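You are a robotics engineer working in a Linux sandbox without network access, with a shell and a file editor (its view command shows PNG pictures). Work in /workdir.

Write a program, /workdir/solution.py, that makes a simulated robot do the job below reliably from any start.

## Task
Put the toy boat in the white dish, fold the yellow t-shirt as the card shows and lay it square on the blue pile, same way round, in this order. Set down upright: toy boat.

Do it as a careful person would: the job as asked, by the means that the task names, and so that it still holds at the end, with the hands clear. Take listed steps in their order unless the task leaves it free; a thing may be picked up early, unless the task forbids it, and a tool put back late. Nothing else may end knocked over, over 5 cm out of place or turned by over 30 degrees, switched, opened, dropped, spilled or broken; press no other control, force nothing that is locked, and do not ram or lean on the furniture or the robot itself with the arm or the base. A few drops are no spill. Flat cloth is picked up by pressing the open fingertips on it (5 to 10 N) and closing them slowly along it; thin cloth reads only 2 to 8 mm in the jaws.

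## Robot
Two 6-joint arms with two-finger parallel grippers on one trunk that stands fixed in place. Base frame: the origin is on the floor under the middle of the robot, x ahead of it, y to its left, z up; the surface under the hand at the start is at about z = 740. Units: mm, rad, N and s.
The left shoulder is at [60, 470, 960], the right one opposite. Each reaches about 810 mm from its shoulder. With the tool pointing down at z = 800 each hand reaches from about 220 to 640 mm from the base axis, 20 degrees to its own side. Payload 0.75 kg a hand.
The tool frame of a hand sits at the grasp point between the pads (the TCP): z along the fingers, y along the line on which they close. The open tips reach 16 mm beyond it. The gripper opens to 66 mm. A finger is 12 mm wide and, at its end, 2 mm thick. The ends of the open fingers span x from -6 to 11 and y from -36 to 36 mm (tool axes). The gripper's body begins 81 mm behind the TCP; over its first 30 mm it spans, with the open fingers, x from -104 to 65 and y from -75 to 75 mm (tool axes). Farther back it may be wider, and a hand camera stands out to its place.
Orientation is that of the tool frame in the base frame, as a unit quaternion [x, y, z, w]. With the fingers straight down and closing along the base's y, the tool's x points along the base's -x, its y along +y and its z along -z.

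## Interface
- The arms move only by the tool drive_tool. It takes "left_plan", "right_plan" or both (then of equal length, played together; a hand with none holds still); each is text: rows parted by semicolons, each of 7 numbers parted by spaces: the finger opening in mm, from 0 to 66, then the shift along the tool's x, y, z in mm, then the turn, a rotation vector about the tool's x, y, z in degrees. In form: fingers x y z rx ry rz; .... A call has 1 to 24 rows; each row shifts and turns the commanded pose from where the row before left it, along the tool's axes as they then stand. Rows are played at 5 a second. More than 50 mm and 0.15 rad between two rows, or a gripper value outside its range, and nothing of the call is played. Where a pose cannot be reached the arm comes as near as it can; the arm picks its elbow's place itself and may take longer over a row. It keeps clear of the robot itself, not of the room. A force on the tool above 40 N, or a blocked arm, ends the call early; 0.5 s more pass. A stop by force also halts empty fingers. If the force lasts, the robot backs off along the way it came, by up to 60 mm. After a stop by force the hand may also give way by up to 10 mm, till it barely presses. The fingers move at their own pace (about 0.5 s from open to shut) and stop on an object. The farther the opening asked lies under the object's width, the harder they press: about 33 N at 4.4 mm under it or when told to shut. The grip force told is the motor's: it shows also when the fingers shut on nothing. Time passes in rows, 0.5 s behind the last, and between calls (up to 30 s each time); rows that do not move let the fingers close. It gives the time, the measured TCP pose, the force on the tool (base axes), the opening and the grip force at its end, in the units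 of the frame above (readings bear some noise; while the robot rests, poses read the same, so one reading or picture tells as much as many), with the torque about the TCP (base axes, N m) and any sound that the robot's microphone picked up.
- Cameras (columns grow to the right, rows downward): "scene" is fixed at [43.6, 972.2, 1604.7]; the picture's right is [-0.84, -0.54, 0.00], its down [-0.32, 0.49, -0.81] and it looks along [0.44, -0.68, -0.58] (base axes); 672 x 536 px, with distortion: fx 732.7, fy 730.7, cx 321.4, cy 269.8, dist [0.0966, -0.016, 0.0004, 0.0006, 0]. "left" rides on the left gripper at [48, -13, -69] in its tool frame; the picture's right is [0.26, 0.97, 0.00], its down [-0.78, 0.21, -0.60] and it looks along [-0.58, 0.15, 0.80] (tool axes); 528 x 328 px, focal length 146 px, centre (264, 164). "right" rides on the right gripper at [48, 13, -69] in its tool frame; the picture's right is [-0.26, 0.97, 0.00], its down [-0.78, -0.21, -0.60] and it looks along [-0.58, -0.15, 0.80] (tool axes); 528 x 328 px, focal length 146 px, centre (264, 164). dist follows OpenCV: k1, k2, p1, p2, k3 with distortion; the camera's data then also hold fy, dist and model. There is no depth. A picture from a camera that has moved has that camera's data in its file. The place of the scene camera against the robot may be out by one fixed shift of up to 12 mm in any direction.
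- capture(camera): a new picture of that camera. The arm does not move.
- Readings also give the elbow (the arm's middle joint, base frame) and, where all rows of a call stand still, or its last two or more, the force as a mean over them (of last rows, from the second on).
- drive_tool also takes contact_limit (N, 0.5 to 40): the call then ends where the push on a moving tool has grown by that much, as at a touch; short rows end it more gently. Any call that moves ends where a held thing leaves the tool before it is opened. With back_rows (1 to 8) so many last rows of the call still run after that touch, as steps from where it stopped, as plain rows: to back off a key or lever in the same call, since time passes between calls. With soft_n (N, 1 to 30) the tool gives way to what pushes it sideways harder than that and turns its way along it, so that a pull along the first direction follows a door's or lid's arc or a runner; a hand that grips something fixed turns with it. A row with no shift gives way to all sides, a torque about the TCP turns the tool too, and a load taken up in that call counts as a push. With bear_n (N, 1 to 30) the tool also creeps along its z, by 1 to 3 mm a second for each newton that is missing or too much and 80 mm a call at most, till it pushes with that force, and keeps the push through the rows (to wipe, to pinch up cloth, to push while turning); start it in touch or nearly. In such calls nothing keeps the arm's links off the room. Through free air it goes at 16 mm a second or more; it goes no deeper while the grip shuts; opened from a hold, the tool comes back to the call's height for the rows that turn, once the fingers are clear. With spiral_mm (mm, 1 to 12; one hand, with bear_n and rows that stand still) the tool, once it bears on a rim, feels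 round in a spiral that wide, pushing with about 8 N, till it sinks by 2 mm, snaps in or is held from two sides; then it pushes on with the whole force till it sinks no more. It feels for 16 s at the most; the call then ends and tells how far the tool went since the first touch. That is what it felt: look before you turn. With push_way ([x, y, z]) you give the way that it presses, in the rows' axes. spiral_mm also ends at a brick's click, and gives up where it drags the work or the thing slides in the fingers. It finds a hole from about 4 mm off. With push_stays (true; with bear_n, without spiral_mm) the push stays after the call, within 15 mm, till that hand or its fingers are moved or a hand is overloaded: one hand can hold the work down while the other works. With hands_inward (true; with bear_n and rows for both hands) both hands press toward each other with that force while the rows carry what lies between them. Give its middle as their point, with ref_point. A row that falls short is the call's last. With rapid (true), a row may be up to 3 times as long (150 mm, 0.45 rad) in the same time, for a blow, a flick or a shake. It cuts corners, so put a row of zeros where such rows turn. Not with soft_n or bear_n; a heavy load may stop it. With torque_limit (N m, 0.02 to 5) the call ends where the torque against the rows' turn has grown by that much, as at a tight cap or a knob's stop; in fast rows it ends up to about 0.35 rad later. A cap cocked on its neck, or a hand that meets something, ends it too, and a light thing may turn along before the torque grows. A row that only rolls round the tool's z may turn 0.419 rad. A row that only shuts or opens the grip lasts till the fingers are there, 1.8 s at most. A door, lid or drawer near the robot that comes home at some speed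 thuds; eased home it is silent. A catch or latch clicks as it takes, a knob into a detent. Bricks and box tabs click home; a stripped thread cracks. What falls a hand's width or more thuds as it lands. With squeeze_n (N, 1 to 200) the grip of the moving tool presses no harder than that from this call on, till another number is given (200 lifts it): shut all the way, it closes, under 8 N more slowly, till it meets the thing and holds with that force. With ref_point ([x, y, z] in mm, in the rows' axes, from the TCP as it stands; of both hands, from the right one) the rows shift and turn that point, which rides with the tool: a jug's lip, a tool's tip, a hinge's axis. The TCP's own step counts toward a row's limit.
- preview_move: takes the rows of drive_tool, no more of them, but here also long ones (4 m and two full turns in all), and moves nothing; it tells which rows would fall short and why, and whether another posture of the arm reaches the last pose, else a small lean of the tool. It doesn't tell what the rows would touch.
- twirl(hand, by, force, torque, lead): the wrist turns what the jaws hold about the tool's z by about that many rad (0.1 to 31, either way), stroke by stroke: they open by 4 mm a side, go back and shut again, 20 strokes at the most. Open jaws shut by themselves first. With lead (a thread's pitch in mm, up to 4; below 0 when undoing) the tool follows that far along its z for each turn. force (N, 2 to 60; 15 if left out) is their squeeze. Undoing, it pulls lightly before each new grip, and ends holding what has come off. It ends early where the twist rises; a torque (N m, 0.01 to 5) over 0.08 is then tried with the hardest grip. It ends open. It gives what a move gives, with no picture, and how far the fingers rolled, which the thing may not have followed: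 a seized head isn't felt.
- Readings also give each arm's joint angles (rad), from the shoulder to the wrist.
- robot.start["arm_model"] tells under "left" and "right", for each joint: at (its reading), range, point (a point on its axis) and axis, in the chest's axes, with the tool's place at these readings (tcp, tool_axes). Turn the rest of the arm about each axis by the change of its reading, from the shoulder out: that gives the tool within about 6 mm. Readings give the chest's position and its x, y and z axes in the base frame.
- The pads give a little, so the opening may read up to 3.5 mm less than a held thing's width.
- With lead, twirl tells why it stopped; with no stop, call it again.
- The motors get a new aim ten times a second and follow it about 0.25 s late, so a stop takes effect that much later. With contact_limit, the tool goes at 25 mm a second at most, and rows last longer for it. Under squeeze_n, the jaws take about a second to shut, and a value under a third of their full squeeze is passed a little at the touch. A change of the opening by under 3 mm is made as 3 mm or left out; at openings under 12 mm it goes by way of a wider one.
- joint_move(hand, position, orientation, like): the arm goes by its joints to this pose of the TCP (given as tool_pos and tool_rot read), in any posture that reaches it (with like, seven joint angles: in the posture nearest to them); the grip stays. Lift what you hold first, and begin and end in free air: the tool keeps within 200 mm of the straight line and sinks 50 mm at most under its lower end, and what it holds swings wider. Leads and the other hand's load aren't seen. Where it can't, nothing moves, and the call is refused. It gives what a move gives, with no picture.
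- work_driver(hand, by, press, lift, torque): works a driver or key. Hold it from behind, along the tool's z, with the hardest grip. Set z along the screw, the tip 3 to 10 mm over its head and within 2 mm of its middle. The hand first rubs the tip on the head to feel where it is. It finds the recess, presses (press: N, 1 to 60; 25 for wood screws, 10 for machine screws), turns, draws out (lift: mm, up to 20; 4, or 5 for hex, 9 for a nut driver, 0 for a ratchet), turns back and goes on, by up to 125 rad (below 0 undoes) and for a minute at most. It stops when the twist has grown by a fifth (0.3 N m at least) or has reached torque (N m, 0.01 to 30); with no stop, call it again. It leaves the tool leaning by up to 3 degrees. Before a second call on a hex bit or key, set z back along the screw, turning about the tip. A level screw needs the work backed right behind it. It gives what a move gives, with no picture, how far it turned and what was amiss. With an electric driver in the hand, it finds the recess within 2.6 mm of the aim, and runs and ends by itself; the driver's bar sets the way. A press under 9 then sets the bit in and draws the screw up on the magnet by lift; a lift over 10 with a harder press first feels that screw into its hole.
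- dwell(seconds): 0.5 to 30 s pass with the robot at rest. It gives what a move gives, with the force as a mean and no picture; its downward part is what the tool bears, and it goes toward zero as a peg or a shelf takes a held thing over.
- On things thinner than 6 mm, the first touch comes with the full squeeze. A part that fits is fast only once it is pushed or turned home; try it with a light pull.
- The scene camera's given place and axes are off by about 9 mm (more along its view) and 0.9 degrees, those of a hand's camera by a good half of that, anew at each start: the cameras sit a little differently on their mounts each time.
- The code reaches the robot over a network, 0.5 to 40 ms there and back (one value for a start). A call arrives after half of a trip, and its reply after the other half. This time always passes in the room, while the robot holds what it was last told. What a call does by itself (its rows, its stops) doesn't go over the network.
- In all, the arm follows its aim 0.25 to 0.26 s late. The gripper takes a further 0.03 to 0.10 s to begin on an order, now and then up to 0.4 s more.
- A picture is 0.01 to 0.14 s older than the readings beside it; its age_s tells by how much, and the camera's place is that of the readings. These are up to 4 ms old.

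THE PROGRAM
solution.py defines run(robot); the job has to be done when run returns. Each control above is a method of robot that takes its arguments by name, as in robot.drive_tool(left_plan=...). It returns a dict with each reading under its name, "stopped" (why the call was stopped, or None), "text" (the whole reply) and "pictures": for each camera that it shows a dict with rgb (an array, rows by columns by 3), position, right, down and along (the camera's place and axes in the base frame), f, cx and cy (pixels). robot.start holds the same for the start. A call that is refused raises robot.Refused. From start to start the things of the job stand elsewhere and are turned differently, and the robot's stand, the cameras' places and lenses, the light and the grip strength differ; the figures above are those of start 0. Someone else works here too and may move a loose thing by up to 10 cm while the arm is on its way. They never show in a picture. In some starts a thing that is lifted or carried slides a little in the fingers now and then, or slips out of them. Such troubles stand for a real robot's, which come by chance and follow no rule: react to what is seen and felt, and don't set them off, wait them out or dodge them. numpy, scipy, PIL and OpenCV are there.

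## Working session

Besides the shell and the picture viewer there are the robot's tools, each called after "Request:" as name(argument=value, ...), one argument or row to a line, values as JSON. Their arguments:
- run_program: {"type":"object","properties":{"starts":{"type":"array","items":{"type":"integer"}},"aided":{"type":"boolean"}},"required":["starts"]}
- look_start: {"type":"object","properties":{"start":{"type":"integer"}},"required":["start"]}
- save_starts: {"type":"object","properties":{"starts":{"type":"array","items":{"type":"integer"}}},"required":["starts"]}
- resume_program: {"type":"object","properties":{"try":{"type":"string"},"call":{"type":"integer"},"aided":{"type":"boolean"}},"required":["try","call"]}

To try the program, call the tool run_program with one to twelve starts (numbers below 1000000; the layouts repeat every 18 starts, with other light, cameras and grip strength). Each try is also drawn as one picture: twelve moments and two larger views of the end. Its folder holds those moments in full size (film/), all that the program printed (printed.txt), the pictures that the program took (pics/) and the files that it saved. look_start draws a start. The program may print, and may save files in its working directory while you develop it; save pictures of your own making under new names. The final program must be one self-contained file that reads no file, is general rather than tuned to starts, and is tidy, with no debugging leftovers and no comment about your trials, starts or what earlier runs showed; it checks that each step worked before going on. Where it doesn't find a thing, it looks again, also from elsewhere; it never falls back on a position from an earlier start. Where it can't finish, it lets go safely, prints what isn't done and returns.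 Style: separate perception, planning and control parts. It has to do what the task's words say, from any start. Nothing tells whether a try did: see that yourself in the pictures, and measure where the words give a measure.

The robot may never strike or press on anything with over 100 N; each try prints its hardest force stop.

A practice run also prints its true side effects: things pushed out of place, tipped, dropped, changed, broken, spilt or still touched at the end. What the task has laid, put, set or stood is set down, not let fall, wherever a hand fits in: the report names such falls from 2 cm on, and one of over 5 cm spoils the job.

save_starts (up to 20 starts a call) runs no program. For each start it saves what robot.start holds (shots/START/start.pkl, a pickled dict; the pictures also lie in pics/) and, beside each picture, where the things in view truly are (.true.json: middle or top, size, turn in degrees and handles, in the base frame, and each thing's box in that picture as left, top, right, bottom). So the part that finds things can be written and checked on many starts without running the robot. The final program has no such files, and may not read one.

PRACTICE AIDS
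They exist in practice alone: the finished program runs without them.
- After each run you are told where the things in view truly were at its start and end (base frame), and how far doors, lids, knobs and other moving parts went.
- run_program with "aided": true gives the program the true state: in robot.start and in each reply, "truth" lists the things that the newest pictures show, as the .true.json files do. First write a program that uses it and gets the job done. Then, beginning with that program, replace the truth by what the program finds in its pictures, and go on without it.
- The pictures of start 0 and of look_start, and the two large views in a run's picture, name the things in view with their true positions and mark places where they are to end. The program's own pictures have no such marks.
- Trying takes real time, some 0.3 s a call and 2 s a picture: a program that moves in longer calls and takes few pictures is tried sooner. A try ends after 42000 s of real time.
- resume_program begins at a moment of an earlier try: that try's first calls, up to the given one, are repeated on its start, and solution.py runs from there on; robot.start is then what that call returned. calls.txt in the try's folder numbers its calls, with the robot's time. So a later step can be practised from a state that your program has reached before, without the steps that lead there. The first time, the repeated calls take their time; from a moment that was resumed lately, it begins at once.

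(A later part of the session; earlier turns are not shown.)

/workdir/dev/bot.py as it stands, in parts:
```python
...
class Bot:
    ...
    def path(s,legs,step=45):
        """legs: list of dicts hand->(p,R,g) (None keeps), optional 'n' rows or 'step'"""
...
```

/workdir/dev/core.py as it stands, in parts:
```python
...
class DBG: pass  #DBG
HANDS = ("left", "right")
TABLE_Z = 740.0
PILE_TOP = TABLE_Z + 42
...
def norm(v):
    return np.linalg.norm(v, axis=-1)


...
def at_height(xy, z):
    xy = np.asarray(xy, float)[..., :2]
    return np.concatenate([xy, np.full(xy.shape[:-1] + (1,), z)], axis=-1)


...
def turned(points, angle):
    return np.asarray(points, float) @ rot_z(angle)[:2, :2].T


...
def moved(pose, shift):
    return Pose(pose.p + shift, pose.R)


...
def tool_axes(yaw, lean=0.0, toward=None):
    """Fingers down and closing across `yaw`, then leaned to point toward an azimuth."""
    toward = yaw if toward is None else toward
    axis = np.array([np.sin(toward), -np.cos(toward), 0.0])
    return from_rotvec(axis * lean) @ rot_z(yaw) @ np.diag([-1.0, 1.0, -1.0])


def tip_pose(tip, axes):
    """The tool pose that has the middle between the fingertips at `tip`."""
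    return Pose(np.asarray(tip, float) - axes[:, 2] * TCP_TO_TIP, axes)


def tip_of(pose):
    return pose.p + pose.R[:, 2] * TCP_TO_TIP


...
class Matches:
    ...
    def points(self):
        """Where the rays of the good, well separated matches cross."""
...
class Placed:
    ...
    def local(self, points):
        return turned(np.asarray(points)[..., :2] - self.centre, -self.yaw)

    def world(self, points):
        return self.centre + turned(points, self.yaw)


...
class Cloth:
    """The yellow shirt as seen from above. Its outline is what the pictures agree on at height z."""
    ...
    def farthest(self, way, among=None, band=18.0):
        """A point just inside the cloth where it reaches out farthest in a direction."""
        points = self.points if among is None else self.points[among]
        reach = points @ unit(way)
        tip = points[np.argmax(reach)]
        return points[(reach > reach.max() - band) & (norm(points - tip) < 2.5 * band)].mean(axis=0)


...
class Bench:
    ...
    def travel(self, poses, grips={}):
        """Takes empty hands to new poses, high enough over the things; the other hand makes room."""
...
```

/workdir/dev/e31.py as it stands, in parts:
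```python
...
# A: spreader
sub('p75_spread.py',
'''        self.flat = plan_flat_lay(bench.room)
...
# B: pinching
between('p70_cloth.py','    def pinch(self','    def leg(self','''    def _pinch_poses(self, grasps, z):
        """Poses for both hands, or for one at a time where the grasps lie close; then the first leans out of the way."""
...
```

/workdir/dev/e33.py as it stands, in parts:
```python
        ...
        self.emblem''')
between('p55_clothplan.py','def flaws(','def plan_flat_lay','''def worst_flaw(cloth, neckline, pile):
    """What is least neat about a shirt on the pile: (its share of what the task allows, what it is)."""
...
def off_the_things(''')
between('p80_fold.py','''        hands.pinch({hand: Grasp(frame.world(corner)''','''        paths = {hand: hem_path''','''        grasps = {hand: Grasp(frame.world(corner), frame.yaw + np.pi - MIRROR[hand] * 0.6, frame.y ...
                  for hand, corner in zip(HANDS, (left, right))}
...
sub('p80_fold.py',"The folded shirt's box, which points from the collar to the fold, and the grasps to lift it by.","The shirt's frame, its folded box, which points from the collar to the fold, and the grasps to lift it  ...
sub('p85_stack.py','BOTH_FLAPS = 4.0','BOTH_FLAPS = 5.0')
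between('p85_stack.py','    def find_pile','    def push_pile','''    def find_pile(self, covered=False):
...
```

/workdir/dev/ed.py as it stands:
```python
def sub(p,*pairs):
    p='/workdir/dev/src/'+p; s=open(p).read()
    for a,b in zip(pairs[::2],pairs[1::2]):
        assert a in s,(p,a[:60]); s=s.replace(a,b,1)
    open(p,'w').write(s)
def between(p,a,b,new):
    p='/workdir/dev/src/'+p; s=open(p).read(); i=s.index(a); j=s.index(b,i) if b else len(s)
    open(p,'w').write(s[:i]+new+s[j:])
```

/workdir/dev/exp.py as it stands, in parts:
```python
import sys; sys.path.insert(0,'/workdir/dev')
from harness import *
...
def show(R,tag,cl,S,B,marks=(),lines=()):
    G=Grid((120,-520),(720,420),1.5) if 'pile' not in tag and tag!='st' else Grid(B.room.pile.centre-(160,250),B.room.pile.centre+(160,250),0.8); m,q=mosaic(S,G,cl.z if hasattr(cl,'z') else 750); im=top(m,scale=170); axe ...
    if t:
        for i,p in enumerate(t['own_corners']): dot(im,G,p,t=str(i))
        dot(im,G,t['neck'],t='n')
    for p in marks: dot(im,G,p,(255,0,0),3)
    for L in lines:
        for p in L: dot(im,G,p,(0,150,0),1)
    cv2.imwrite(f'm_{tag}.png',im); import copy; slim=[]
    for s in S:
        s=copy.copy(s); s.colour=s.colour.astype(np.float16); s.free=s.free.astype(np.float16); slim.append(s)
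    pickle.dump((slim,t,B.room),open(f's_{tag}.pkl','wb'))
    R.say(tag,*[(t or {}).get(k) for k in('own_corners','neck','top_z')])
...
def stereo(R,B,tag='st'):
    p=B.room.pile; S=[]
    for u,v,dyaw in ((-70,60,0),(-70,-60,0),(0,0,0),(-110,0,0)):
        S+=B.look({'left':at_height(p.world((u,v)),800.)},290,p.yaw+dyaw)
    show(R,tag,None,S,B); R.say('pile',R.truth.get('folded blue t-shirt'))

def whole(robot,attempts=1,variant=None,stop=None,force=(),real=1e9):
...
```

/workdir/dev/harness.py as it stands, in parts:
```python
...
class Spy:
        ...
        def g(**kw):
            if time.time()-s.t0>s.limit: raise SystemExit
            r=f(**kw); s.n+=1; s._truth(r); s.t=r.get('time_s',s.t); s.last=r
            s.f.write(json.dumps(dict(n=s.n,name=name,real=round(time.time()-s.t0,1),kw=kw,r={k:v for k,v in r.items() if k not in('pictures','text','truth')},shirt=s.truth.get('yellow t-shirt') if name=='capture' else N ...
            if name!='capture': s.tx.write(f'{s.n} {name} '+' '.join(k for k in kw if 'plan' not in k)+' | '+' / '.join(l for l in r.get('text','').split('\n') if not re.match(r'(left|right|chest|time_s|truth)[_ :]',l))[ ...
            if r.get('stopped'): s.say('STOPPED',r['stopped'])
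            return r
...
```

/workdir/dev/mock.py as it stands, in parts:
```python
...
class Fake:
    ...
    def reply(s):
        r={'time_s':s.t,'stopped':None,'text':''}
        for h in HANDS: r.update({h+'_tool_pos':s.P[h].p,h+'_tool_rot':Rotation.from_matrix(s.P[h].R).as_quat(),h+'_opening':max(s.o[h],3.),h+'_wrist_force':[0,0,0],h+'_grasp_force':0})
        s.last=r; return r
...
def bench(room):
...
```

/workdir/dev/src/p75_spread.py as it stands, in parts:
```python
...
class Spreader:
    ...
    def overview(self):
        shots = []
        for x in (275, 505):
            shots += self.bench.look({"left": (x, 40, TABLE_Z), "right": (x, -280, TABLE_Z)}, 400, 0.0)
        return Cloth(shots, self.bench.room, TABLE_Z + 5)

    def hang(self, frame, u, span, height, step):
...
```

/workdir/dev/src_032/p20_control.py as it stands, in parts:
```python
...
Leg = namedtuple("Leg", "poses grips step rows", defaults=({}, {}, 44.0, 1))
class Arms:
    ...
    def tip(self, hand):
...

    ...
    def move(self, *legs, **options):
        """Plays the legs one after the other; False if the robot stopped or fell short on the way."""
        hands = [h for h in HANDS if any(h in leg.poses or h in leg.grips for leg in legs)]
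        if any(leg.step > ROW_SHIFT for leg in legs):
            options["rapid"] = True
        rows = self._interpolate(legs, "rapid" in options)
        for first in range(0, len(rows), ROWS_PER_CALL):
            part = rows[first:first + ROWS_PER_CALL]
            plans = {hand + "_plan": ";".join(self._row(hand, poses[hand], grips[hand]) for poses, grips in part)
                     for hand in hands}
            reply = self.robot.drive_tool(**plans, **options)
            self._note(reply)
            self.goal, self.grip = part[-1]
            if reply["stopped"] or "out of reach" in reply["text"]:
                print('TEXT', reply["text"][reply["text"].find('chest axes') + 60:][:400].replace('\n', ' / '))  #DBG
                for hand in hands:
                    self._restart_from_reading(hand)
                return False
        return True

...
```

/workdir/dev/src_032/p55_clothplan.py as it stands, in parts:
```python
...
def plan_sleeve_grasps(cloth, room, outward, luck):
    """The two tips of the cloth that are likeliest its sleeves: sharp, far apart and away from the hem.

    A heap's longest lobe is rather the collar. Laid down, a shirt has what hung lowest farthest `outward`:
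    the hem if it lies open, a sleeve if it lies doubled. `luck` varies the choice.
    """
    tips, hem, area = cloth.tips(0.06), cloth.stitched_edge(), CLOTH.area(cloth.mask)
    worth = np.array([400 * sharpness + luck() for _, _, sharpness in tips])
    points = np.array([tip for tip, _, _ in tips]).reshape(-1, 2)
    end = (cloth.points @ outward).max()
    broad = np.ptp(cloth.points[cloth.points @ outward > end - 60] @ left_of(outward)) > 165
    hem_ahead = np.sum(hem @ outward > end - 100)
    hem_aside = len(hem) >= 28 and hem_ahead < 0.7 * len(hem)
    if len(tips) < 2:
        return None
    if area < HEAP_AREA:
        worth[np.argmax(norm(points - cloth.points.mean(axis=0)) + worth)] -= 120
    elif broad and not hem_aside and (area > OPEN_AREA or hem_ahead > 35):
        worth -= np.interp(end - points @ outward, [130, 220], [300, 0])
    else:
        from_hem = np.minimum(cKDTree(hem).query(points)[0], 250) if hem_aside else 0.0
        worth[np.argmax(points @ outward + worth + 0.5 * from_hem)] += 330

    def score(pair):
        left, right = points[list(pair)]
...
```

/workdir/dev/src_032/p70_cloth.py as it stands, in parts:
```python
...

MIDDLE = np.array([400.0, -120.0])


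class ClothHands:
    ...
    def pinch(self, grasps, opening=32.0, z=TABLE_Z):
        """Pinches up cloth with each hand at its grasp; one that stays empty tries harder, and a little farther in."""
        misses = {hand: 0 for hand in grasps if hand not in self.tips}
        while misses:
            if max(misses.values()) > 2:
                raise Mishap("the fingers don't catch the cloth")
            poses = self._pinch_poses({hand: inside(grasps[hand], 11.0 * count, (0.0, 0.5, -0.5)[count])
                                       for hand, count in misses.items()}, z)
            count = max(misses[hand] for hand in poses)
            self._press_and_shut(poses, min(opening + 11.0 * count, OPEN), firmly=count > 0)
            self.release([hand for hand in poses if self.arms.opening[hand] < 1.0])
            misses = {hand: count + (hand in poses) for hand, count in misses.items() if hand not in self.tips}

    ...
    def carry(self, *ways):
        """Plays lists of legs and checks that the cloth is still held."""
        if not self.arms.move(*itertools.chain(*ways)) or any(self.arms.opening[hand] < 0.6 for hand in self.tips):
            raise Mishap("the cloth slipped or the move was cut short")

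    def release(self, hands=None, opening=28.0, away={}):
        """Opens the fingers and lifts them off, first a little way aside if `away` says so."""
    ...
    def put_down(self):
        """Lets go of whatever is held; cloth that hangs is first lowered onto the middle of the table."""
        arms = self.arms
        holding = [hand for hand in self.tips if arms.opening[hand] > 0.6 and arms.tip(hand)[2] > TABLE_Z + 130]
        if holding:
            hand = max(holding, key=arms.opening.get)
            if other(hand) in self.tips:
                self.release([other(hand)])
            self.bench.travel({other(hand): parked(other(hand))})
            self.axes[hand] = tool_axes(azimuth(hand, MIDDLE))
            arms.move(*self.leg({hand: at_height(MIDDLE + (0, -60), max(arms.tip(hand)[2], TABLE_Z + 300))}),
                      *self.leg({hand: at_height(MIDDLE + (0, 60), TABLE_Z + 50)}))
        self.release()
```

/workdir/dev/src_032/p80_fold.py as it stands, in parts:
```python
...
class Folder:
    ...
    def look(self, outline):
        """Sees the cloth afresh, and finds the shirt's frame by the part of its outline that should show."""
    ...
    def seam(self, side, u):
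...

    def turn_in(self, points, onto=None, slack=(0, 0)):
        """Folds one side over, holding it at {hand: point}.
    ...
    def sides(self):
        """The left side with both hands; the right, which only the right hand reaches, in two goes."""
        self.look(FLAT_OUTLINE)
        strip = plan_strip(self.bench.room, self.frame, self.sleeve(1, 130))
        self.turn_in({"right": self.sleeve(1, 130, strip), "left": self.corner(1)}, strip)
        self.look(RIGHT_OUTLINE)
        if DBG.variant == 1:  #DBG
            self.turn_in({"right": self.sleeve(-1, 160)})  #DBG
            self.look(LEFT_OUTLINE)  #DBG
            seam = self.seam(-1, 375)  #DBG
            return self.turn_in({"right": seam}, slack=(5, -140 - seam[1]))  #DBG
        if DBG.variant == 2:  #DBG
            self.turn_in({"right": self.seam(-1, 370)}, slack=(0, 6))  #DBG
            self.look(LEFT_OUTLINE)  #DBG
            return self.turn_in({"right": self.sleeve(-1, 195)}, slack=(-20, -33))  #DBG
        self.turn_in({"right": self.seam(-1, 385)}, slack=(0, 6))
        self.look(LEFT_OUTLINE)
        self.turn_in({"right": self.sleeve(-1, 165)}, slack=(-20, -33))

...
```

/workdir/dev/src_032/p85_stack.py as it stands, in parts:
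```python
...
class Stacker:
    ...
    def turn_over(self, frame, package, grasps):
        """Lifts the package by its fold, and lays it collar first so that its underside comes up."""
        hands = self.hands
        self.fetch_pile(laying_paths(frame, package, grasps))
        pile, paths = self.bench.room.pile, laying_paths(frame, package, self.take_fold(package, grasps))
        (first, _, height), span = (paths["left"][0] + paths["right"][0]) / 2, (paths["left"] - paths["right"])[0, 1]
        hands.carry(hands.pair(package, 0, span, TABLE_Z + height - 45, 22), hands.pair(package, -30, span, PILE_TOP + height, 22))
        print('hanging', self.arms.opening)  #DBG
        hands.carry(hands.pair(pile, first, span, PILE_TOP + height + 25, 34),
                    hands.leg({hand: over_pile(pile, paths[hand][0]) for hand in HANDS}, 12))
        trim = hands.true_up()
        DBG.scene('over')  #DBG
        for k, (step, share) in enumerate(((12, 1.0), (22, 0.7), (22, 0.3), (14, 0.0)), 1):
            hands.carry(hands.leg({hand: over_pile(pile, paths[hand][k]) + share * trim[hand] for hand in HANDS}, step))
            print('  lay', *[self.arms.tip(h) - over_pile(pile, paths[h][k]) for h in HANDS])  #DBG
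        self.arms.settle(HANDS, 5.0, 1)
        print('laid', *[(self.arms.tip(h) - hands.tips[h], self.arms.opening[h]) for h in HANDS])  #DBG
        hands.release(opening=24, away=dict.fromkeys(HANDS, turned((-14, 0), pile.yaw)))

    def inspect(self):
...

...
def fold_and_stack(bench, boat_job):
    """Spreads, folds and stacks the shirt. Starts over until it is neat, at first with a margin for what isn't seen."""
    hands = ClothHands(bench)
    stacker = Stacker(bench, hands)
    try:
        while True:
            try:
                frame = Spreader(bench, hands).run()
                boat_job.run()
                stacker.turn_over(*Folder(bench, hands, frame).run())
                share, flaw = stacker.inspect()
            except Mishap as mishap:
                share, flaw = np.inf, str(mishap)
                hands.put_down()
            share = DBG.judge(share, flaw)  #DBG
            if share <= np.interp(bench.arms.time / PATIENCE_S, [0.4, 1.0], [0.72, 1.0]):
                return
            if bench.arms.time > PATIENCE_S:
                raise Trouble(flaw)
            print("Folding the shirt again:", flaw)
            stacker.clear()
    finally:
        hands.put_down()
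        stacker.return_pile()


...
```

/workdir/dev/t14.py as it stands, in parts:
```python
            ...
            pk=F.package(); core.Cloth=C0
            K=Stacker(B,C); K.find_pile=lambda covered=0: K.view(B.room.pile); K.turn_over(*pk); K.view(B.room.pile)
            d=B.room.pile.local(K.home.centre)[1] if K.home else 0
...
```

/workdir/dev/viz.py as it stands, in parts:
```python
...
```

View /tmp/m.png

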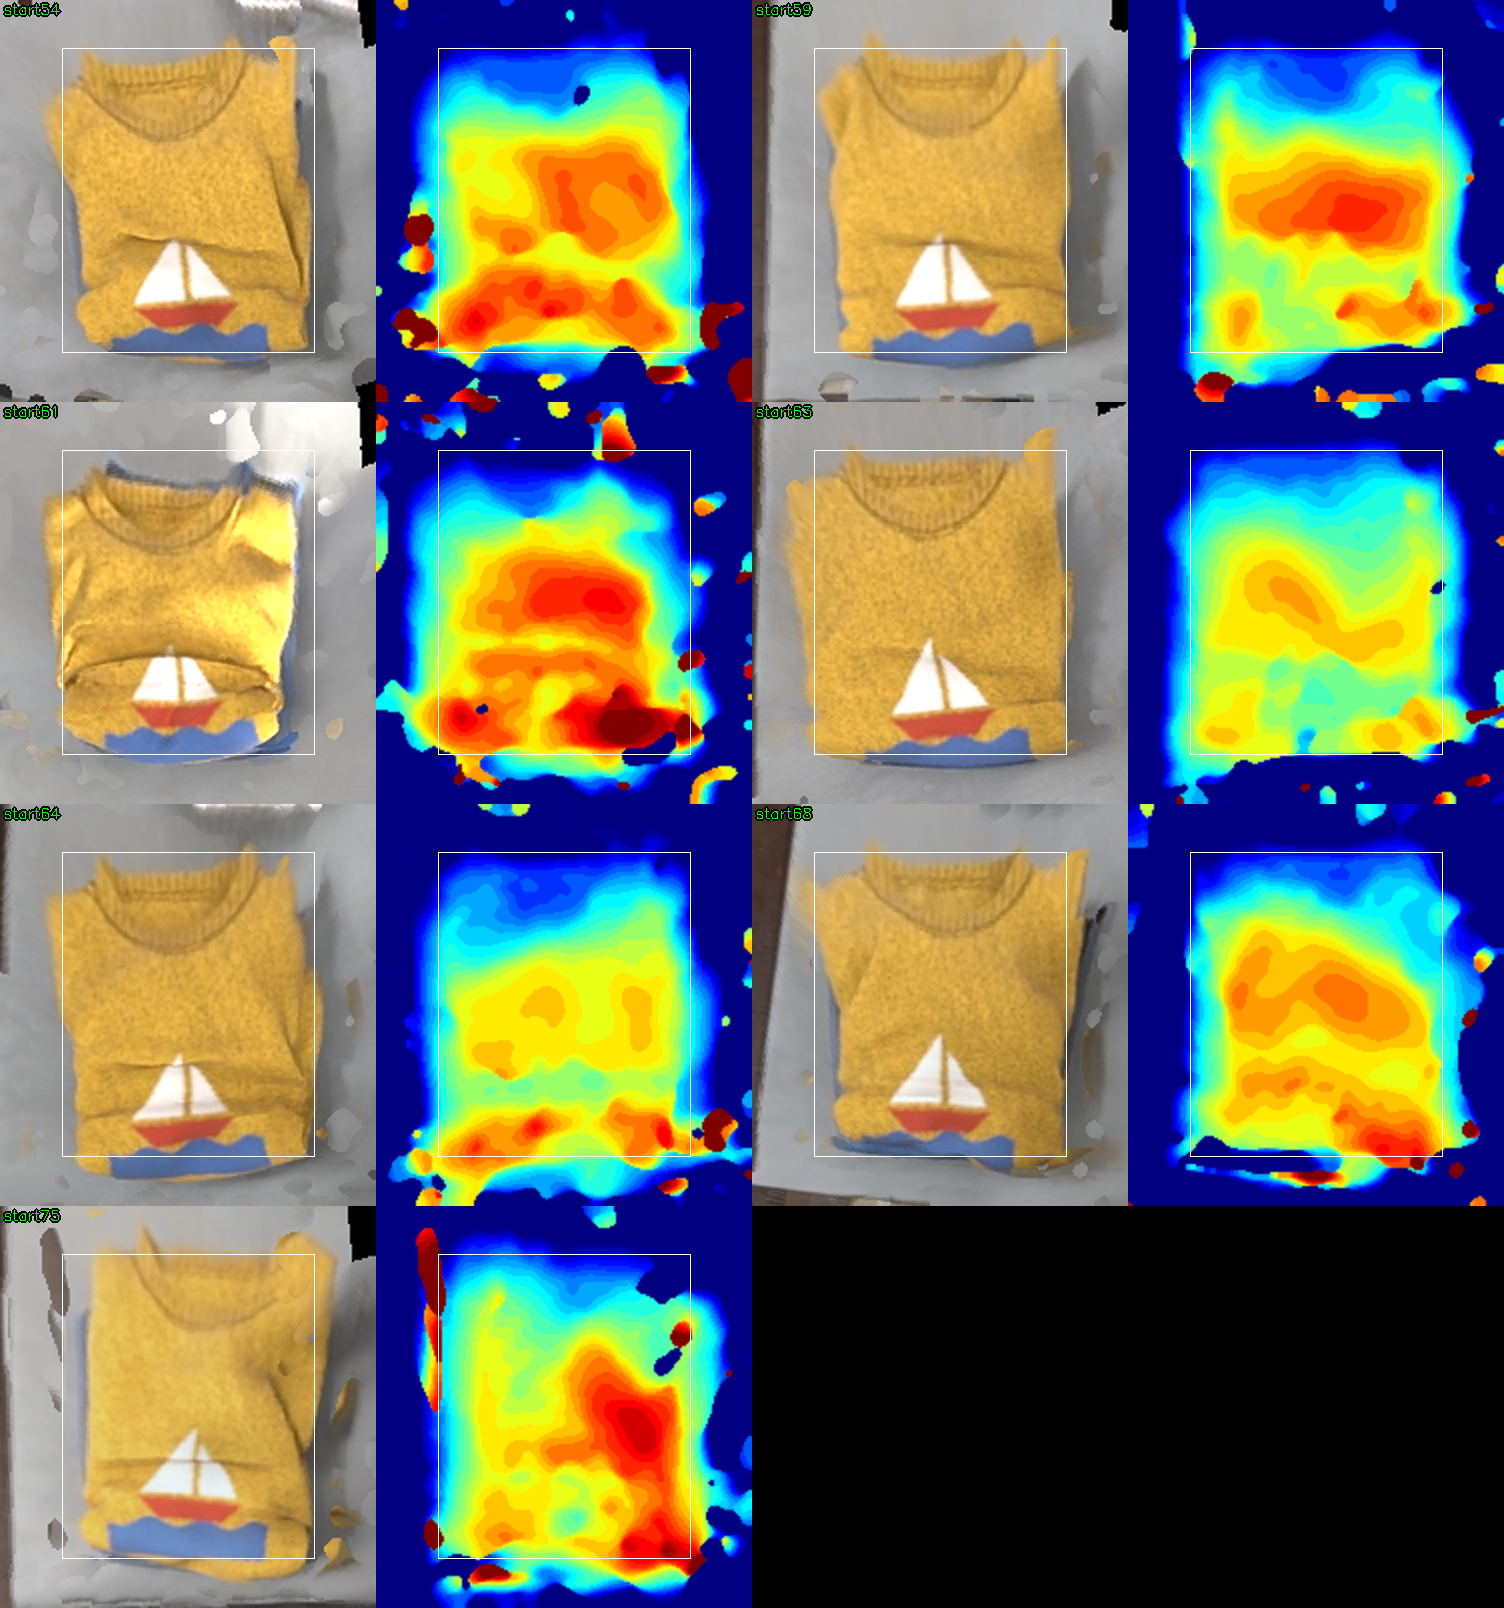

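```bash
cd /workdir/dev; cat > /tmp/e5.py <<'EOF'
import sys; sys.path.insert(0,'/workdir/dev')
from ed import *
between('p80_fold.py','        if DBG.variant == 1:','        self.turn_in({"right": self.seam(-1, 385)}, slack','')
sub('p55_clothplan.py','worth[np.argmax(norm(points - cloth.points.mean(axis=0)) + worth)] -= 120','worth[np.argmin([np.sum(norm(cloth.points - point) < 100) for point in points])] -= 120',"A heap's longest lobe","A heap's largest lobe")
sub('p75_spread.py','''        return Cloth(shots, self.bench.room, TABLE_Z + 5)
''','''        cloth = Cloth(shots, self.bench.room, TABLE_Z + 5)
        left_end = cloth.farthest((0, 1))
        if left_end[1] < 140:
            return cloth
        return Cloth(shots + self.bench.look({"left": at_height(left_end + (0, 30), TABLE_Z)}, 400, 0.0), self.bench.room, TABLE_Z + 5)
''')
sub('p70_cloth.py','self.arms.opening[hand] < 1.0]','self.arms.opening[hand] < THIN_PINCH]','self.arms.opening[hand] < 0.6 for','self.arms.opening[hand] < EMPTY for','arms.opening[hand] > 0.6 and','arms.opening[hand] > EMPTY and',
'MIDDLE = np.array([400.0, -120.0])\n','MIDDLE = np.array([400.0, -120.0])\nEMPTY, THIN_PINCH = 0.85, 1.5\n')
sub('p20_control.py','''            if reply["stopped"] or "out of reach" in reply["text"]:
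                print('TEXT', reply["text"][reply["text"].find('chest axes') + 60:][:400].replace('\\n', ' / '))  #DBG
''','''            short = [hand for hand in hands if hand + " hand out of reach" in reply["text"]]
            self.adrift.update(short)
            if 'out of reach' in reply['text']: print('TEXT', short, [l for l in reply['text'].split('\\n') if 'out of reach' in l])  #DBG
            if reply["stopped"] or any(norm(self.tip(hand) - tip_of(self.goal[hand])) > 30 for hand in short):
''')
sub('p85_stack.py','''        hands.release(opening=24, away=dict.fromkeys(HANDS, turned((-14, 0), pile.yaw)))
''','''        if DBG.variant: return DBG.letgo(self, pile)  #DBG
        hands.release(opening=24, away=dict.fromkeys(HANDS, turned((-14, 0), pile.yaw)))
''','''                share, flaw = stacker.inspect()
''','''                share, flaw = stacker.inspect()
                DBG.after(stacker)  #DBG
''')
EOF
python3 /tmp/e5.py; cat >> exp.py <<'EOF'

def letgo(K,pile):
    hands,arms=K.hands,K.arms; g=dict(arms.goal)
    def at(u,z): return {h:moved(g[h],at_height(turned((u,0),pile.yaw),z)) for h in HANDS}
    room=min(tip_of(g[h])[0] for h in HANDS)-212
    if DBG.variant==1: arms.move(Leg(grips=dict.fromkeys(HANDS,24.)),Leg(),Leg(at(-14,6),step=15),Leg(at(-min(45,room),9),step=15))
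    else: arms.move(Leg(grips=dict.fromkeys(HANDS,24.)),Leg(),Leg(at(-20,2),dict.fromkeys(HANDS,60.),step=10),Leg(at(-min(30,room),10),step=10))
    hands.release(opening=arms.grip['left'])
def after(K):
    B,arms,R=K.bench,K.arms,DBG.R; p=B.room.pile; ax=tool_axes(p.yaw)
    P=lambda u,v,z: {'left':tip_pose(at_height(p.world((u,v)),PILE_TOP+z),ax)}
    stereo(R,B,'sa')
    B.travel(P(0,40,80),{'left':40.})
    for u in (10,-35,-80):
        for v in (40,-40):
            arms.move(Leg(P(u,v,60)),Leg(P(u,v,8),step=20),Leg()); print('pat',p.local(arms.tip('left'))-(u,v),arms.tip('left')[2]-PILE_TOP,arms.force['left'])
            arms.move(Leg(P(u,v,60),step=30))
    stereo(R,B,'sb')
    B.travel(P(-20,35,80),{'left':50.})
    for v in (38,-38):
        end=max(-122,214-p.centre[0]+10)
        arms.move(Leg(P(-45,v,60)),Leg(P(-45,v,25),step=20),Leg(P(end,v,25),step=12),Leg()); print('stroke',p.local(arms.tip('left')),arms.tip('left')[2]-PILE_TOP)
        arms.move(Leg(P(end,v,65),step=30))
    stereo(R,B,'sc')
DBG.letgo=letgo; DBG.after=after
EOF
sed -i "s/if 'pile' not in tag and tag!='st' else/if 'pile' not in tag and len(tag)!=2 else/" exp.py; python3 build.py; cat hm.py; sed -i 's/K.turn_over(\*pk); K.view(B.room.pile)$/K.turn_over(*pk); K.view(B.room.pile); import exp; exp.stereo=lambda *a:None; DBG.after(K)/' t14.py; python3 t14.py 2 | grep -v " off "; python3 t33.py first | awk '{print $1,$4,$5}' | grep -vE "S[0-9]+ S"; grep -h -o '"[a-z]* hand out of reach[^"]*"' ../runs/*/calls.log | sort | uniq -c
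```

```text
"""height maps on the pile: python3 hm.py RUN…"""
from exp import *
from mont import mont
import re
def relief(S,frame,G,zs):
    class W: xy=frame.world(G.xy); shape=G.shape
    costs=[]
    for z in zs:
        P=[flatten(s,W,z) for s in S]; f=[]
        for p,q in P:
            g=np.log(np.maximum(p,0.02)); g=cv2.GaussianBlur(g,None,0.8)-cv2.GaussianBlur(g,None,4); g/=np.sqrt(cv2.GaussianBlur((g*g).sum(2),None,4)+1e-5)[...,None]; f.append(g*(q>0)[...,None])
        c=sum((a*b).sum(2) for a,b in itertools.combinations(f,2)); costs.append(cv2.GaussianBlur(c,None,4))
    costs=ndimage.gaussian_filter1d(np.array(costs),0.7,axis=0); H=zs[costs.argmax(0)]; H=ndimage.median_filter(H,5)
    class W2: xy=frame.world(G.xy); shape=G.shape
    out=np.zeros(G.shape+(3,),np.float32)
    for z in np.unique(H): out[H==z]=mosaic(S,W2,z,1)[0][H==z]
    return H,out
if __name__=='__main__':
    ims=[];names=[]
    for run in sys.argv[1:]:
        S,t,room=load(f'{run}/s_st'); l=[l for l in open(f'/workdir/runs/{run}/out.txt') if '] pile {' in l][-1]; b=eval(l[l.index('{'):]); fr=Frame(V(*b['centre'][:2]),np.radians(b['yaw']+90))
        G=Grid((-150,-140),(150,140),1.5); H,out=relief(S,fr,G,np.arange(738.,850,2.5))
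        im=cv2.resize(top(out,scale=170),None,fx=2,fy=2,interpolation=cv2.INTER_CUBIC); hv=cv2.resize(cv2.applyColorMap(np.clip((H-772)*4,0,255).astype(np.uint8)[::-1,::-1],cv2.COLORMAP_JET),None,fx=2,fy=2)
        for i in (im,hv): cv2.polylines(i,[px(G,V(*[(a*114.5,c*94.5) for a,c in((1,1),(1,-1),(-1,-1),(-1,1))]))*2],True,(255,255,255),1)
        Y=is_yellow(out)&(H>770); print(run,'top',t['top_z'],'pct',np.percentile(H[ndimage.binary_erosion(Y,iterations=4)],[5,25,50,75,95,99.5])-782 if Y.sum()>2000 else '')
        ims+=[im,hv]; names+=[run[4:],'']
    mont(ims,'/tmp/m.png',4,376,names)
     11 "left hand out of reach, approached as far as the arm can"
     28 "right hand out of reach, approached as far as the arm can"
```

```bash
cd /workdir/dev; rm -rf src_033; cp -r src src_033; cat > ../solution.py <<'EOF'
import sys; sys.path.insert(0,'/workdir/dev')
from exp import *
def run(robot):
    core.ROUNDS=7; whole(robot,1,real=5200)
EOF
df -h /workdir | tail -1
```

```text
/dev/vda        252G  8.9G   73G  11% /
```

Request:
run_program(
  starts=[76,80,87,88,73,74,78,84,71,79,83,81],
  aided=true,
)

```text
start 76: the program ran to its end; ended at 145 s after 132 calls; force stops 0; side effects: none; picture: runs/033_start76/film.png
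truly, at the start (base frame, mm): toy boat middle [478.0, -294.0, 757.0], turned 48.0 degrees; white dish top [644.0, -90.0, 745.0], turned -106.0 degrees; yellow t-shirt middle [288.0, -103.0, 768.0], its own corners (two of the hem, then the upper outer ends) [[265.0, -41.0, 742.0], [211.0, -115.0, 742.0], [207.0, -156.0, 741.0], [329.0, -19.0, 741.0]], the middle of its top edge [329.0, -196.0, 742.0], 21% lying open; folded blue t-shirt middle [547.0, 131.0, 771.0], turned -133.0 degrees; folded blue t-shirt middle [540.0, 125.0, 750.0], turned -136.0 degrees; white dish middle [644.0, -90.0, 751.0], turned -106.0 degrees; folding card middle [712.0, -322.0, 872.0], turned -131.0 degrees
truly, at the end (base frame, mm): toy boat middle [682.0, -99.0, 762.0], turned 30.0 degrees; white dish top [678.0, -101.0, 745.0], turned -111.0 degrees; yellow t-shirt middle [390.0, -241.0, 745.0], its own corners (two of the hem, then the upper outer ends) [[490.0, 8.0, 744.0], [634.0, -254.0, 741.0], [410.0, -425.0, 741.0], [208.0, -179.0, 741.0]], the middle of its top edge [220.0, -342.0, 742.0], 89% lying open; folded blue t-shirt middle [547.0, 131.0, 771.0], turned -133.0 degrees; folded blue t-shirt middle [540.0, 125.0, 750.0], turned -136.0 degrees; folding card middle [712.0, -322.0, 872.0], turned -131.0 degrees

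start 80: the program ran to its end; ended at 382 s after 304 calls; force stops 0; side effects: none; picture: runs/033_start80/film.png
truly, at the start (base frame, mm): toy boat middle [555.0, -153.0, 757.0], turned 97.0 degrees; white dish top [600.0, 291.0, 745.0], turned -94.0 degrees; yellow t-shirt middle [388.0, 104.0, 768.0], its own corners (two of the hem, then the upper outer ends) [[323.0, 110.0, 742.0], [368.0, 30.0, 742.0], [402.0, 9.0, 741.0], [330.0, 177.0, 741.0]], the middle of its top edge [490.0, 103.0, 742.0], 20% lying open; folded blue t-shirt middle [395.0, 403.0, 771.0], turned -99.0 degrees; folded blue t-shirt middle [392.0, 390.0, 750.0], turned -102.0 degrees
truly, at the end (base frame, mm): toy boat middle [602.0, 291.0, 762.0], turned -19.0 degrees; white dish top [600.0, 291.0, 745.0], turned -94.0 degrees; yellow t-shirt middle [367.0, 408.0, 794.0], its own corners (two of the hem, then the upper outer ends) [[452.0, 456.0, 786.0], [419.0, 361.0, 784.0], [381.0, 402.0, 790.0], [411.0, 452.0, 795.0]], the middle of its top edge [497.0, 392.0, 783.0], 30% lying open; folded blue t-shirt middle [392.0, 397.0, 750.0], turned -98.0 degrees; white dish middle [600.0, 291.0, 751.0], turned -94.0 degrees

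start 87: the program ran to its end; ended at 351 s after 292 calls; force stops 0; side effects: none; picture: runs/033_start87/film.png
truly, at the start (base frame, mm): toy boat middle [367.0, -94.0, 757.0], turned -129.0 degrees; white dish top [612.0, 208.0, 745.0], turned -81.0 degrees; yellow t-shirt middle [364.0, 86.0, 768.0], its own corners (two of the hem, then the upper outer ends) [[310.0, 124.0, 742.0], [308.0, 32.0, 742.0], [328.0, -4.0, 741.0], [350.0, 178.0, 741.0]], the middle of its top edge [451.0, 34.0, 742.0], 20% lying open; folded blue t-shirt middle [357.0, 343.0, 771.0], turned -103.0 degrees; folded blue t-shirt middle [353.0, 333.0, 750.0], turned -106.0 degrees; white dish middle [612.0, 208.0, 751.0], turned -81.0 degrees
truly, at the end (base frame, mm): toy boat middle [616.0, 208.0, 762.0], turned -25.0 degrees; white dish top [612.0, 208.0, 745.0], turned -81.0 degrees; yellow t-shirt middle [350.0, 358.0, 792.0], its own corners (two of the hem, then the upper outer ends) [[441.0, 355.0, 783.0], [383.0, 242.0, 788.0], [426.0, 298.0, 782.0], [364.0, 357.0, 794.0]], the middle of its top edge [470.0, 397.0, 779.0], 29% lying open; folded blue t-shirt middle [356.0, 341.0, 771.0], turned -101.0 degrees; folded blue t-shirt middle [356.0, 334.0, 750.0], turned -102.0 degrees; white dish middle [612.0, 208.0, 751.0], turned -81.0 degrees

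start 88: the program ran to its end; ended at 373 s after 309 calls; force stops 0; side effects: none; picture: runs/033_start88/film.png
truly, at the start (base frame, mm): toy boat middle [470.0, -204.0, 757.0], turned 123.0 degrees; white dish top [562.0, 176.0, 745.0], turned -74.0 degrees; yellow t-shirt middle [422.0, 36.0, 768.0], its own corners (two of the hem, then the upper outer ends) [[369.0, 74.0, 742.0], [366.0, -17.0, 742.0], [386.0, -53.0, 741.0], [409.0, 129.0, 741.0]], the middle of its top edge [509.0, -17.0, 742.0], 21% lying open; folded blue t-shirt middle [345.0, 276.0, 771.0], turned -83.0 degrees; folded blue t-shirt middle [347.0, 271.0, 750.0], turned -86.0 degrees; white dish middle [562.0, 176.0, 751.0], turned -74.0 degrees; folding card middle [761.0, 145.0, 872.0], turned -94.0 degrees
truly, at the end (base frame, mm): toy boat middle [562.0, 177.0, 762.0], turned -48.0 degrees; white dish top [561.0, 176.0, 745.0], turned -74.0 degrees; yellow t-shirt middle [288.0, 283.0, 793.0], its own corners (two of the hem, then the upper outer ends) [[375.0, 333.0, 792.0], [385.0, 255.0, 786.0], [295.0, 267.0, 788.0], [304.0, 336.0, 795.0]], the middle of its top edge [401.0, 317.0, 785.0], 28% lying open; folded blue t-shirt middle [325.0, 276.0, 771.0], turned -83.0 degrees; folded blue t-shirt middle [329.0, 281.0, 750.0], turned -83.0 degrees; white dish middle [561.0, 176.0, 751.0], turned -74.0 degrees

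start 73: the program ran to its end; ended at 360 s after 300 calls; force stops 0; side effects: none; picture: runs/033_start73/film.png
truly, at the start (base frame, mm): toy boat middle [510.0, -177.0, 757.0], turned 29.0 degrees; white dish top [571.0, 226.0, 745.0], turned -113.0 degrees; yellow t-shirt middle [418.0, -13.0, 768.0], its own corners (two of the hem, then the upper outer ends) [[352.0, -5.0, 742.0], [395.0, -87.0, 742.0], [429.0, -109.0, 741.0], [361.0, 61.0, 741.0]], the middle of its top edge [519.0, -17.0, 742.0], 20% lying open; folded blue t-shirt middle [344.0, 288.0, 771.0], turned -94.0 degrees; folded blue t-shirt middle [342.0, 276.0, 750.0], turned -96.0 degrees; white dish middle [571.0, 226.0, 751.0], turned -113.0 degrees
truly, at the end (base frame, mm): toy boat middle [574.0, 225.0, 762.0], turned -26.0 degrees; white dish top [572.0, 226.0, 745.0], turned -113.0 degrees; yellow t-shirt middle [314.0, 286.0, 793.0], its own corners (two of the hem, then the upper outer ends) [[392.0, 338.0, 783.0], [357.0, 236.0, 792.0], [338.0, 289.0, 789.0], [392.0, 264.0, 790.0]], the middle of its top edge [439.0, 304.0, 783.0], 31% lying open; folded blue t-shirt middle [338.0, 291.0, 771.0], turned -92.0 degrees; folded blue t-shirt middle [339.0, 288.0, 750.0], turned -93.0 degrees; white dish middle [572.0, 226.0, 751.0], turned -113.0 degrees

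start 74: the program ran to its end; ended at 362 s after 305 calls; force stops 0; side effects: none; picture: runs/033_start74/film.png
truly, at the start (base frame, mm): toy boat middle [470.0, -258.0, 757.0], turned 90.0 degrees; white dish top [627.0, 130.0, 745.0], turned -109.0 degrees; yellow t-shirt middle [367.0, -85.0, 768.0], its own corners (two of the hem, then the upper outer ends) [[309.0, -55.0, 742.0], [319.0, -146.0, 742.0], [343.0, -179.0, 741.0], [341.0, 5.0, 741.0]], the middle of its top edge [461.0, -126.0, 742.0], 20% lying open; folded blue t-shirt middle [360.0, 198.0, 771.0], turned -80.0 degrees; folded blue t-shirt middle [362.0, 196.0, 750.0], turned -82.0 degrees; white dish middle [627.0, 130.0, 751.0], turned -109.0 degrees
truly, at the end (base frame, mm): toy boat middle [632.0, 129.0, 762.0], turned -31.0 degrees; white dish top [627.0, 131.0, 745.0], turned -109.0 degrees; yellow t-shirt middle [336.0, 181.0, 795.0], its own corners (two of the hem, then the upper outer ends) [[411.0, 263.0, 786.0], [388.0, 158.0, 789.0], [388.0, 152.0, 787.0], [393.0, 232.0, 788.0]], the middle of its top edge [459.0, 218.0, 783.0], 28% lying open; folded blue t-shirt middle [360.0, 198.0, 771.0], turned -80.0 degrees; folded blue t-shirt middle [362.0, 196.0, 750.0], turned -82.0 degrees

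start 78: the program ran to its end; ended at 339 s after 289 calls; force stops 0; side effects: none; picture: runs/033_start78/film.png
truly, at the start (base frame, mm): toy boat middle [507.0, -210.0, 757.0], turned 146.0 degrees; white dish top [580.0, 152.0, 745.0], turned -73.0 degrees; yellow t-shirt middle [397.0, -60.0, 768.0], its own corners (two of the hem, then the upper outer ends) [[341.0, -26.0, 742.0], [346.0, -118.0, 742.0], [369.0, -152.0, 741.0], [376.0, 31.0, 741.0]], the middle of its top edge [489.0, -105.0, 742.0], 20% lying open; folded blue t-shirt middle [350.0, 206.0, 771.0], turned -94.0 degrees; folded blue t-shirt middle [348.0, 194.0, 750.0], turned -96.0 degrees; white dish middle [580.0, 152.0, 751.0], turned -73.0 degrees
truly, at the end (base frame, mm): toy boat middle [580.0, 152.0, 762.0], turned -31.0 degrees; white dish top [580.0, 152.0, 745.0], turned -73.0 degrees; yellow t-shirt middle [330.0, 196.0, 794.0], its own corners (two of the hem, then the upper outer ends) [[421.0, 227.0, 784.0], [370.0, 176.0, 785.0], [329.0, 162.0, 809.0], [385.0, 189.0, 782.0]], the middle of its top edge [464.0, 180.0, 783.0], 30% lying open; folded blue t-shirt middle [350.0, 206.0, 771.0], turned -94.0 degrees; folded blue t-shirt middle [348.0, 194.0, 750.0], turned -96.0 degrees; white dish middle [580.0, 152.0, 751.0], turned -73.0 degrees

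start 84: the program ran to its end; ended at 345 s after 283 calls; force stops 0; side effects: none; picture: runs/033_start84/film.png
truly, at the start (base frame, mm): toy boat middle [600.0, -210.0, 757.0], turned -110.0 degrees; white dish top [579.0, 171.0, 745.0], turned -88.0 degrees; yellow t-shirt middle [318.0, -35.0, 768.0], its own corners (two of the hem, then the upper outer ends) [[260.0, -4.0, 742.0], [270.0, -96.0, 742.0], [294.0, -129.0, 741.0], [292.0, 55.0, 741.0]], the middle of its top edge [411.0, -76.0, 742.0], 21% lying open; folded blue t-shirt middle [313.0, 236.0, 771.0], turned -85.0 degrees; folded blue t-shirt middle [315.0, 230.0, 750.0], turned -87.0 degrees; white dish middle [579.0, 171.0, 751.0], turned -88.0 degrees
truly, at the end (base frame, mm): toy boat middle [582.0, 171.0, 762.0], turned 149.0 degrees; white dish top [579.0, 171.0, 745.0], turned -88.0 degrees; yellow t-shirt middle [283.0, 226.0, 794.0], its own corners (two of the hem, then the upper outer ends) [[393.0, 298.0, 790.0], [377.0, 218.0, 796.0], [304.0, 153.0, 788.0], [352.0, 191.0, 806.0]], the middle of its top edge [388.0, 224.0, 789.0], 27% lying open; folded blue t-shirt middle [313.0, 236.0, 771.0], turned -85.0 degrees; folded blue t-shirt middle [315.0, 230.0, 750.0], turned -87.0 degrees; white dish middle [579.0, 171.0, 751.0], turned -88.0 degrees

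start 71: the program ran to its end; ended at 352 s after 297 calls; force stops 0; side effects: none; picture: runs/033_start71/film.png
truly, at the start (base frame, mm): toy boat middle [469.0, -184.0, 757.0], turned -18.0 degrees; white dish top [590.0, 237.0, 745.0], turned -61.0 degrees; yellow t-shirt middle [440.0, 32.0, 768.0], its own corners (two of the hem, then the upper outer ends) [[375.0, 28.0, 742.0], [430.0, -45.0, 742.0], [468.0, -61.0, 741.0], [372.0, 95.0, 741.0]], the middle of its top edge [541.0, 45.0, 742.0], 21% lying open; folded blue t-shirt middle [352.0, 302.0, 771.0], turned -82.0 degrees; folded blue t-shirt middle [354.0, 299.0, 750.0], turned -85.0 degrees; white dish middle [590.0, 237.0, 751.0], turned -61.0 degrees
truly, at the end (base frame, mm): toy boat middle [589.0, 240.0, 762.0], turned -23.0 degrees; white dish top [590.0, 237.0, 745.0], turned -61.0 degrees; yellow t-shirt middle [311.0, 304.0, 792.0], its own corners (two of the hem, then the upper outer ends) [[391.0, 335.0, 787.0], [357.0, 248.0, 793.0], [331.0, 312.0, 794.0], [314.0, 329.0, 791.0]], the middle of its top edge [444.0, 333.0, 783.0], 32% lying open; folded blue t-shirt middle [348.0, 303.0, 771.0], turned -80.0 degrees; folded blue t-shirt middle [350.0, 307.0, 750.0], turned -81.0 degrees; white dish middle [590.0, 237.0, 751.0], turned -61.0 degrees

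start 79: the program ran to its end; ended at 398 s after 318 calls; force stops 0; side effects: none; picture: runs/033_start79/film.png
truly, at the start (base frame, mm): toy boat middle [415.0, -81.0, 757.0], turned -151.0 degrees; white dish top [664.0, 261.0, 745.0], turned -88.0 degrees; yellow t-shirt middle [339.0, 81.0, 768.0], its own corners (two of the hem, then the upper outer ends) [[286.0, 119.0, 742.0], [284.0, 27.0, 742.0], [303.0, -9.0, 741.0], [325.0, 173.0, 741.0]], the middle of its top edge [426.0, 29.0, 742.0], 21% lying open; folded blue t-shirt middle [396.0, 371.0, 771.0], turned -107.0 degrees; folded blue t-shirt middle [391.0, 363.0, 750.0], turned -110.0 degrees; white dish middle [664.0, 261.0, 751.0], turned -88.0 degrees
truly, at the end (base frame, mm): toy boat middle [668.0, 261.0, 762.0], turned 161.0 degrees; white dish top [664.0, 261.0, 745.0], turned -88.0 degrees; yellow t-shirt middle [373.0, 389.0, 791.0], its own corners (two of the hem, then the upper outer ends) [[490.0, 415.0, 789.0], [431.0, 289.0, 795.0], [394.0, 334.0, 791.0], [402.0, 409.0, 794.0]], the middle of its top edge [498.0, 415.0, 794.0], 30% lying open; folded blue t-shirt middle [399.0, 374.0, 771.0], turned -105.0 degrees; folded blue t-shirt middle [398.0, 366.0, 750.0], turned -106.0 degrees; white dish middle [664.0, 261.0, 751.0], turned -88.0 degrees

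start 83: the program ran to its end; ended at 375 s after 310 calls; force stops 0; side effects: none; picture: runs/033_start83/film.png
truly, at the start (base frame, mm): toy boat middle [503.0, -167.0, 757.0], turned 130.0 degrees; white dish top [570.0, 132.0, 745.0], turned -58.0 degrees; yellow t-shirt middle [413.0, 27.0, 768.0], its own corners (two of the hem, then the upper outer ends) [[348.0, 20.0, 742.0], [407.0, -50.0, 742.0], [445.0, -64.0, 741.0], [342.0, 87.0, 741.0]], the middle of its top edge [513.0, 45.0, 742.0], 20% lying open; folded blue t-shirt middle [347.0, 306.0, 771.0], turned -90.0 degrees; folded blue t-shirt middle [346.0, 297.0, 750.0], turned -93.0 degrees; white dish middle [570.0, 132.0, 751.0], turned -58.0 degrees
truly, at the end (base frame, mm): toy boat middle [597.0, 142.0, 762.0], turned -32.0 degrees; white dish top [597.0, 143.0, 745.0], turned -56.0 degrees; yellow t-shirt middle [337.0, 307.0, 794.0], its own corners (two of the hem, then the upper outer ends) [[418.0, 372.0, 795.0], [419.0, 279.0, 786.0], [387.0, 259.0, 802.0], [385.0, 346.0, 794.0]], the middle of its top edge [449.0, 329.0, 783.0], 28% lying open; folded blue t-shirt middle [346.0, 309.0, 771.0], turned -88.0 degrees; folded blue t-shirt middle [350.0, 310.0, 750.0], turned -88.0 degrees; white dish middle [597.0, 143.0, 751.0], turned -56.0 degrees

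start 81: the program ran to its end; ended at 338 s after 284 calls; force stops 0; side effects: none; picture: runs/033_start81/film.png
truly, at the start (base frame, mm): toy boat middle [483.0, -72.0, 757.0], turned -88.0 degrees; white dish top [596.0, 211.0, 745.0], turned -121.0 degrees; yellow t-shirt middle [426.0, 55.0, 768.0], its own corners (two of the hem, then the upper outer ends) [[362.0, 68.0, 742.0], [397.0, -17.0, 742.0], [429.0, -41.0, 741.0], [375.0, 134.0, 741.0]], the middle of its top edge [527.0, 43.0, 742.0], 20% lying open; folded blue t-shirt middle [354.0, 308.0, 771.0], turned -90.0 degrees; folded blue t-shirt middle [353.0, 298.0, 750.0], turned -93.0 degrees; white dish middle [596.0, 211.0, 751.0], turned -121.0 degrees
truly, at the end (base frame, mm): toy boat middle [603.0, 212.0, 762.0], turned -26.0 degrees; white dish top [597.0, 217.0, 745.0], turned -120.0 degrees; yellow t-shirt middle [330.0, 308.0, 793.0], its own corners (two of the hem, then the upper outer ends) [[395.0, 336.0, 784.0], [377.0, 273.0, 789.0], [377.0, 270.0, 792.0], [410.0, 301.0, 800.0]], the middle of its top edge [464.0, 325.0, 776.0], 32% lying open; folded blue t-shirt middle [346.0, 310.0, 771.0], turned -87.0 degrees; folded blue t-shirt middle [350.0, 310.0, 750.0], turned -88.0 degrees; white dish middle [597.0, 217.0, 751.0], turned -120.0 degrees
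```

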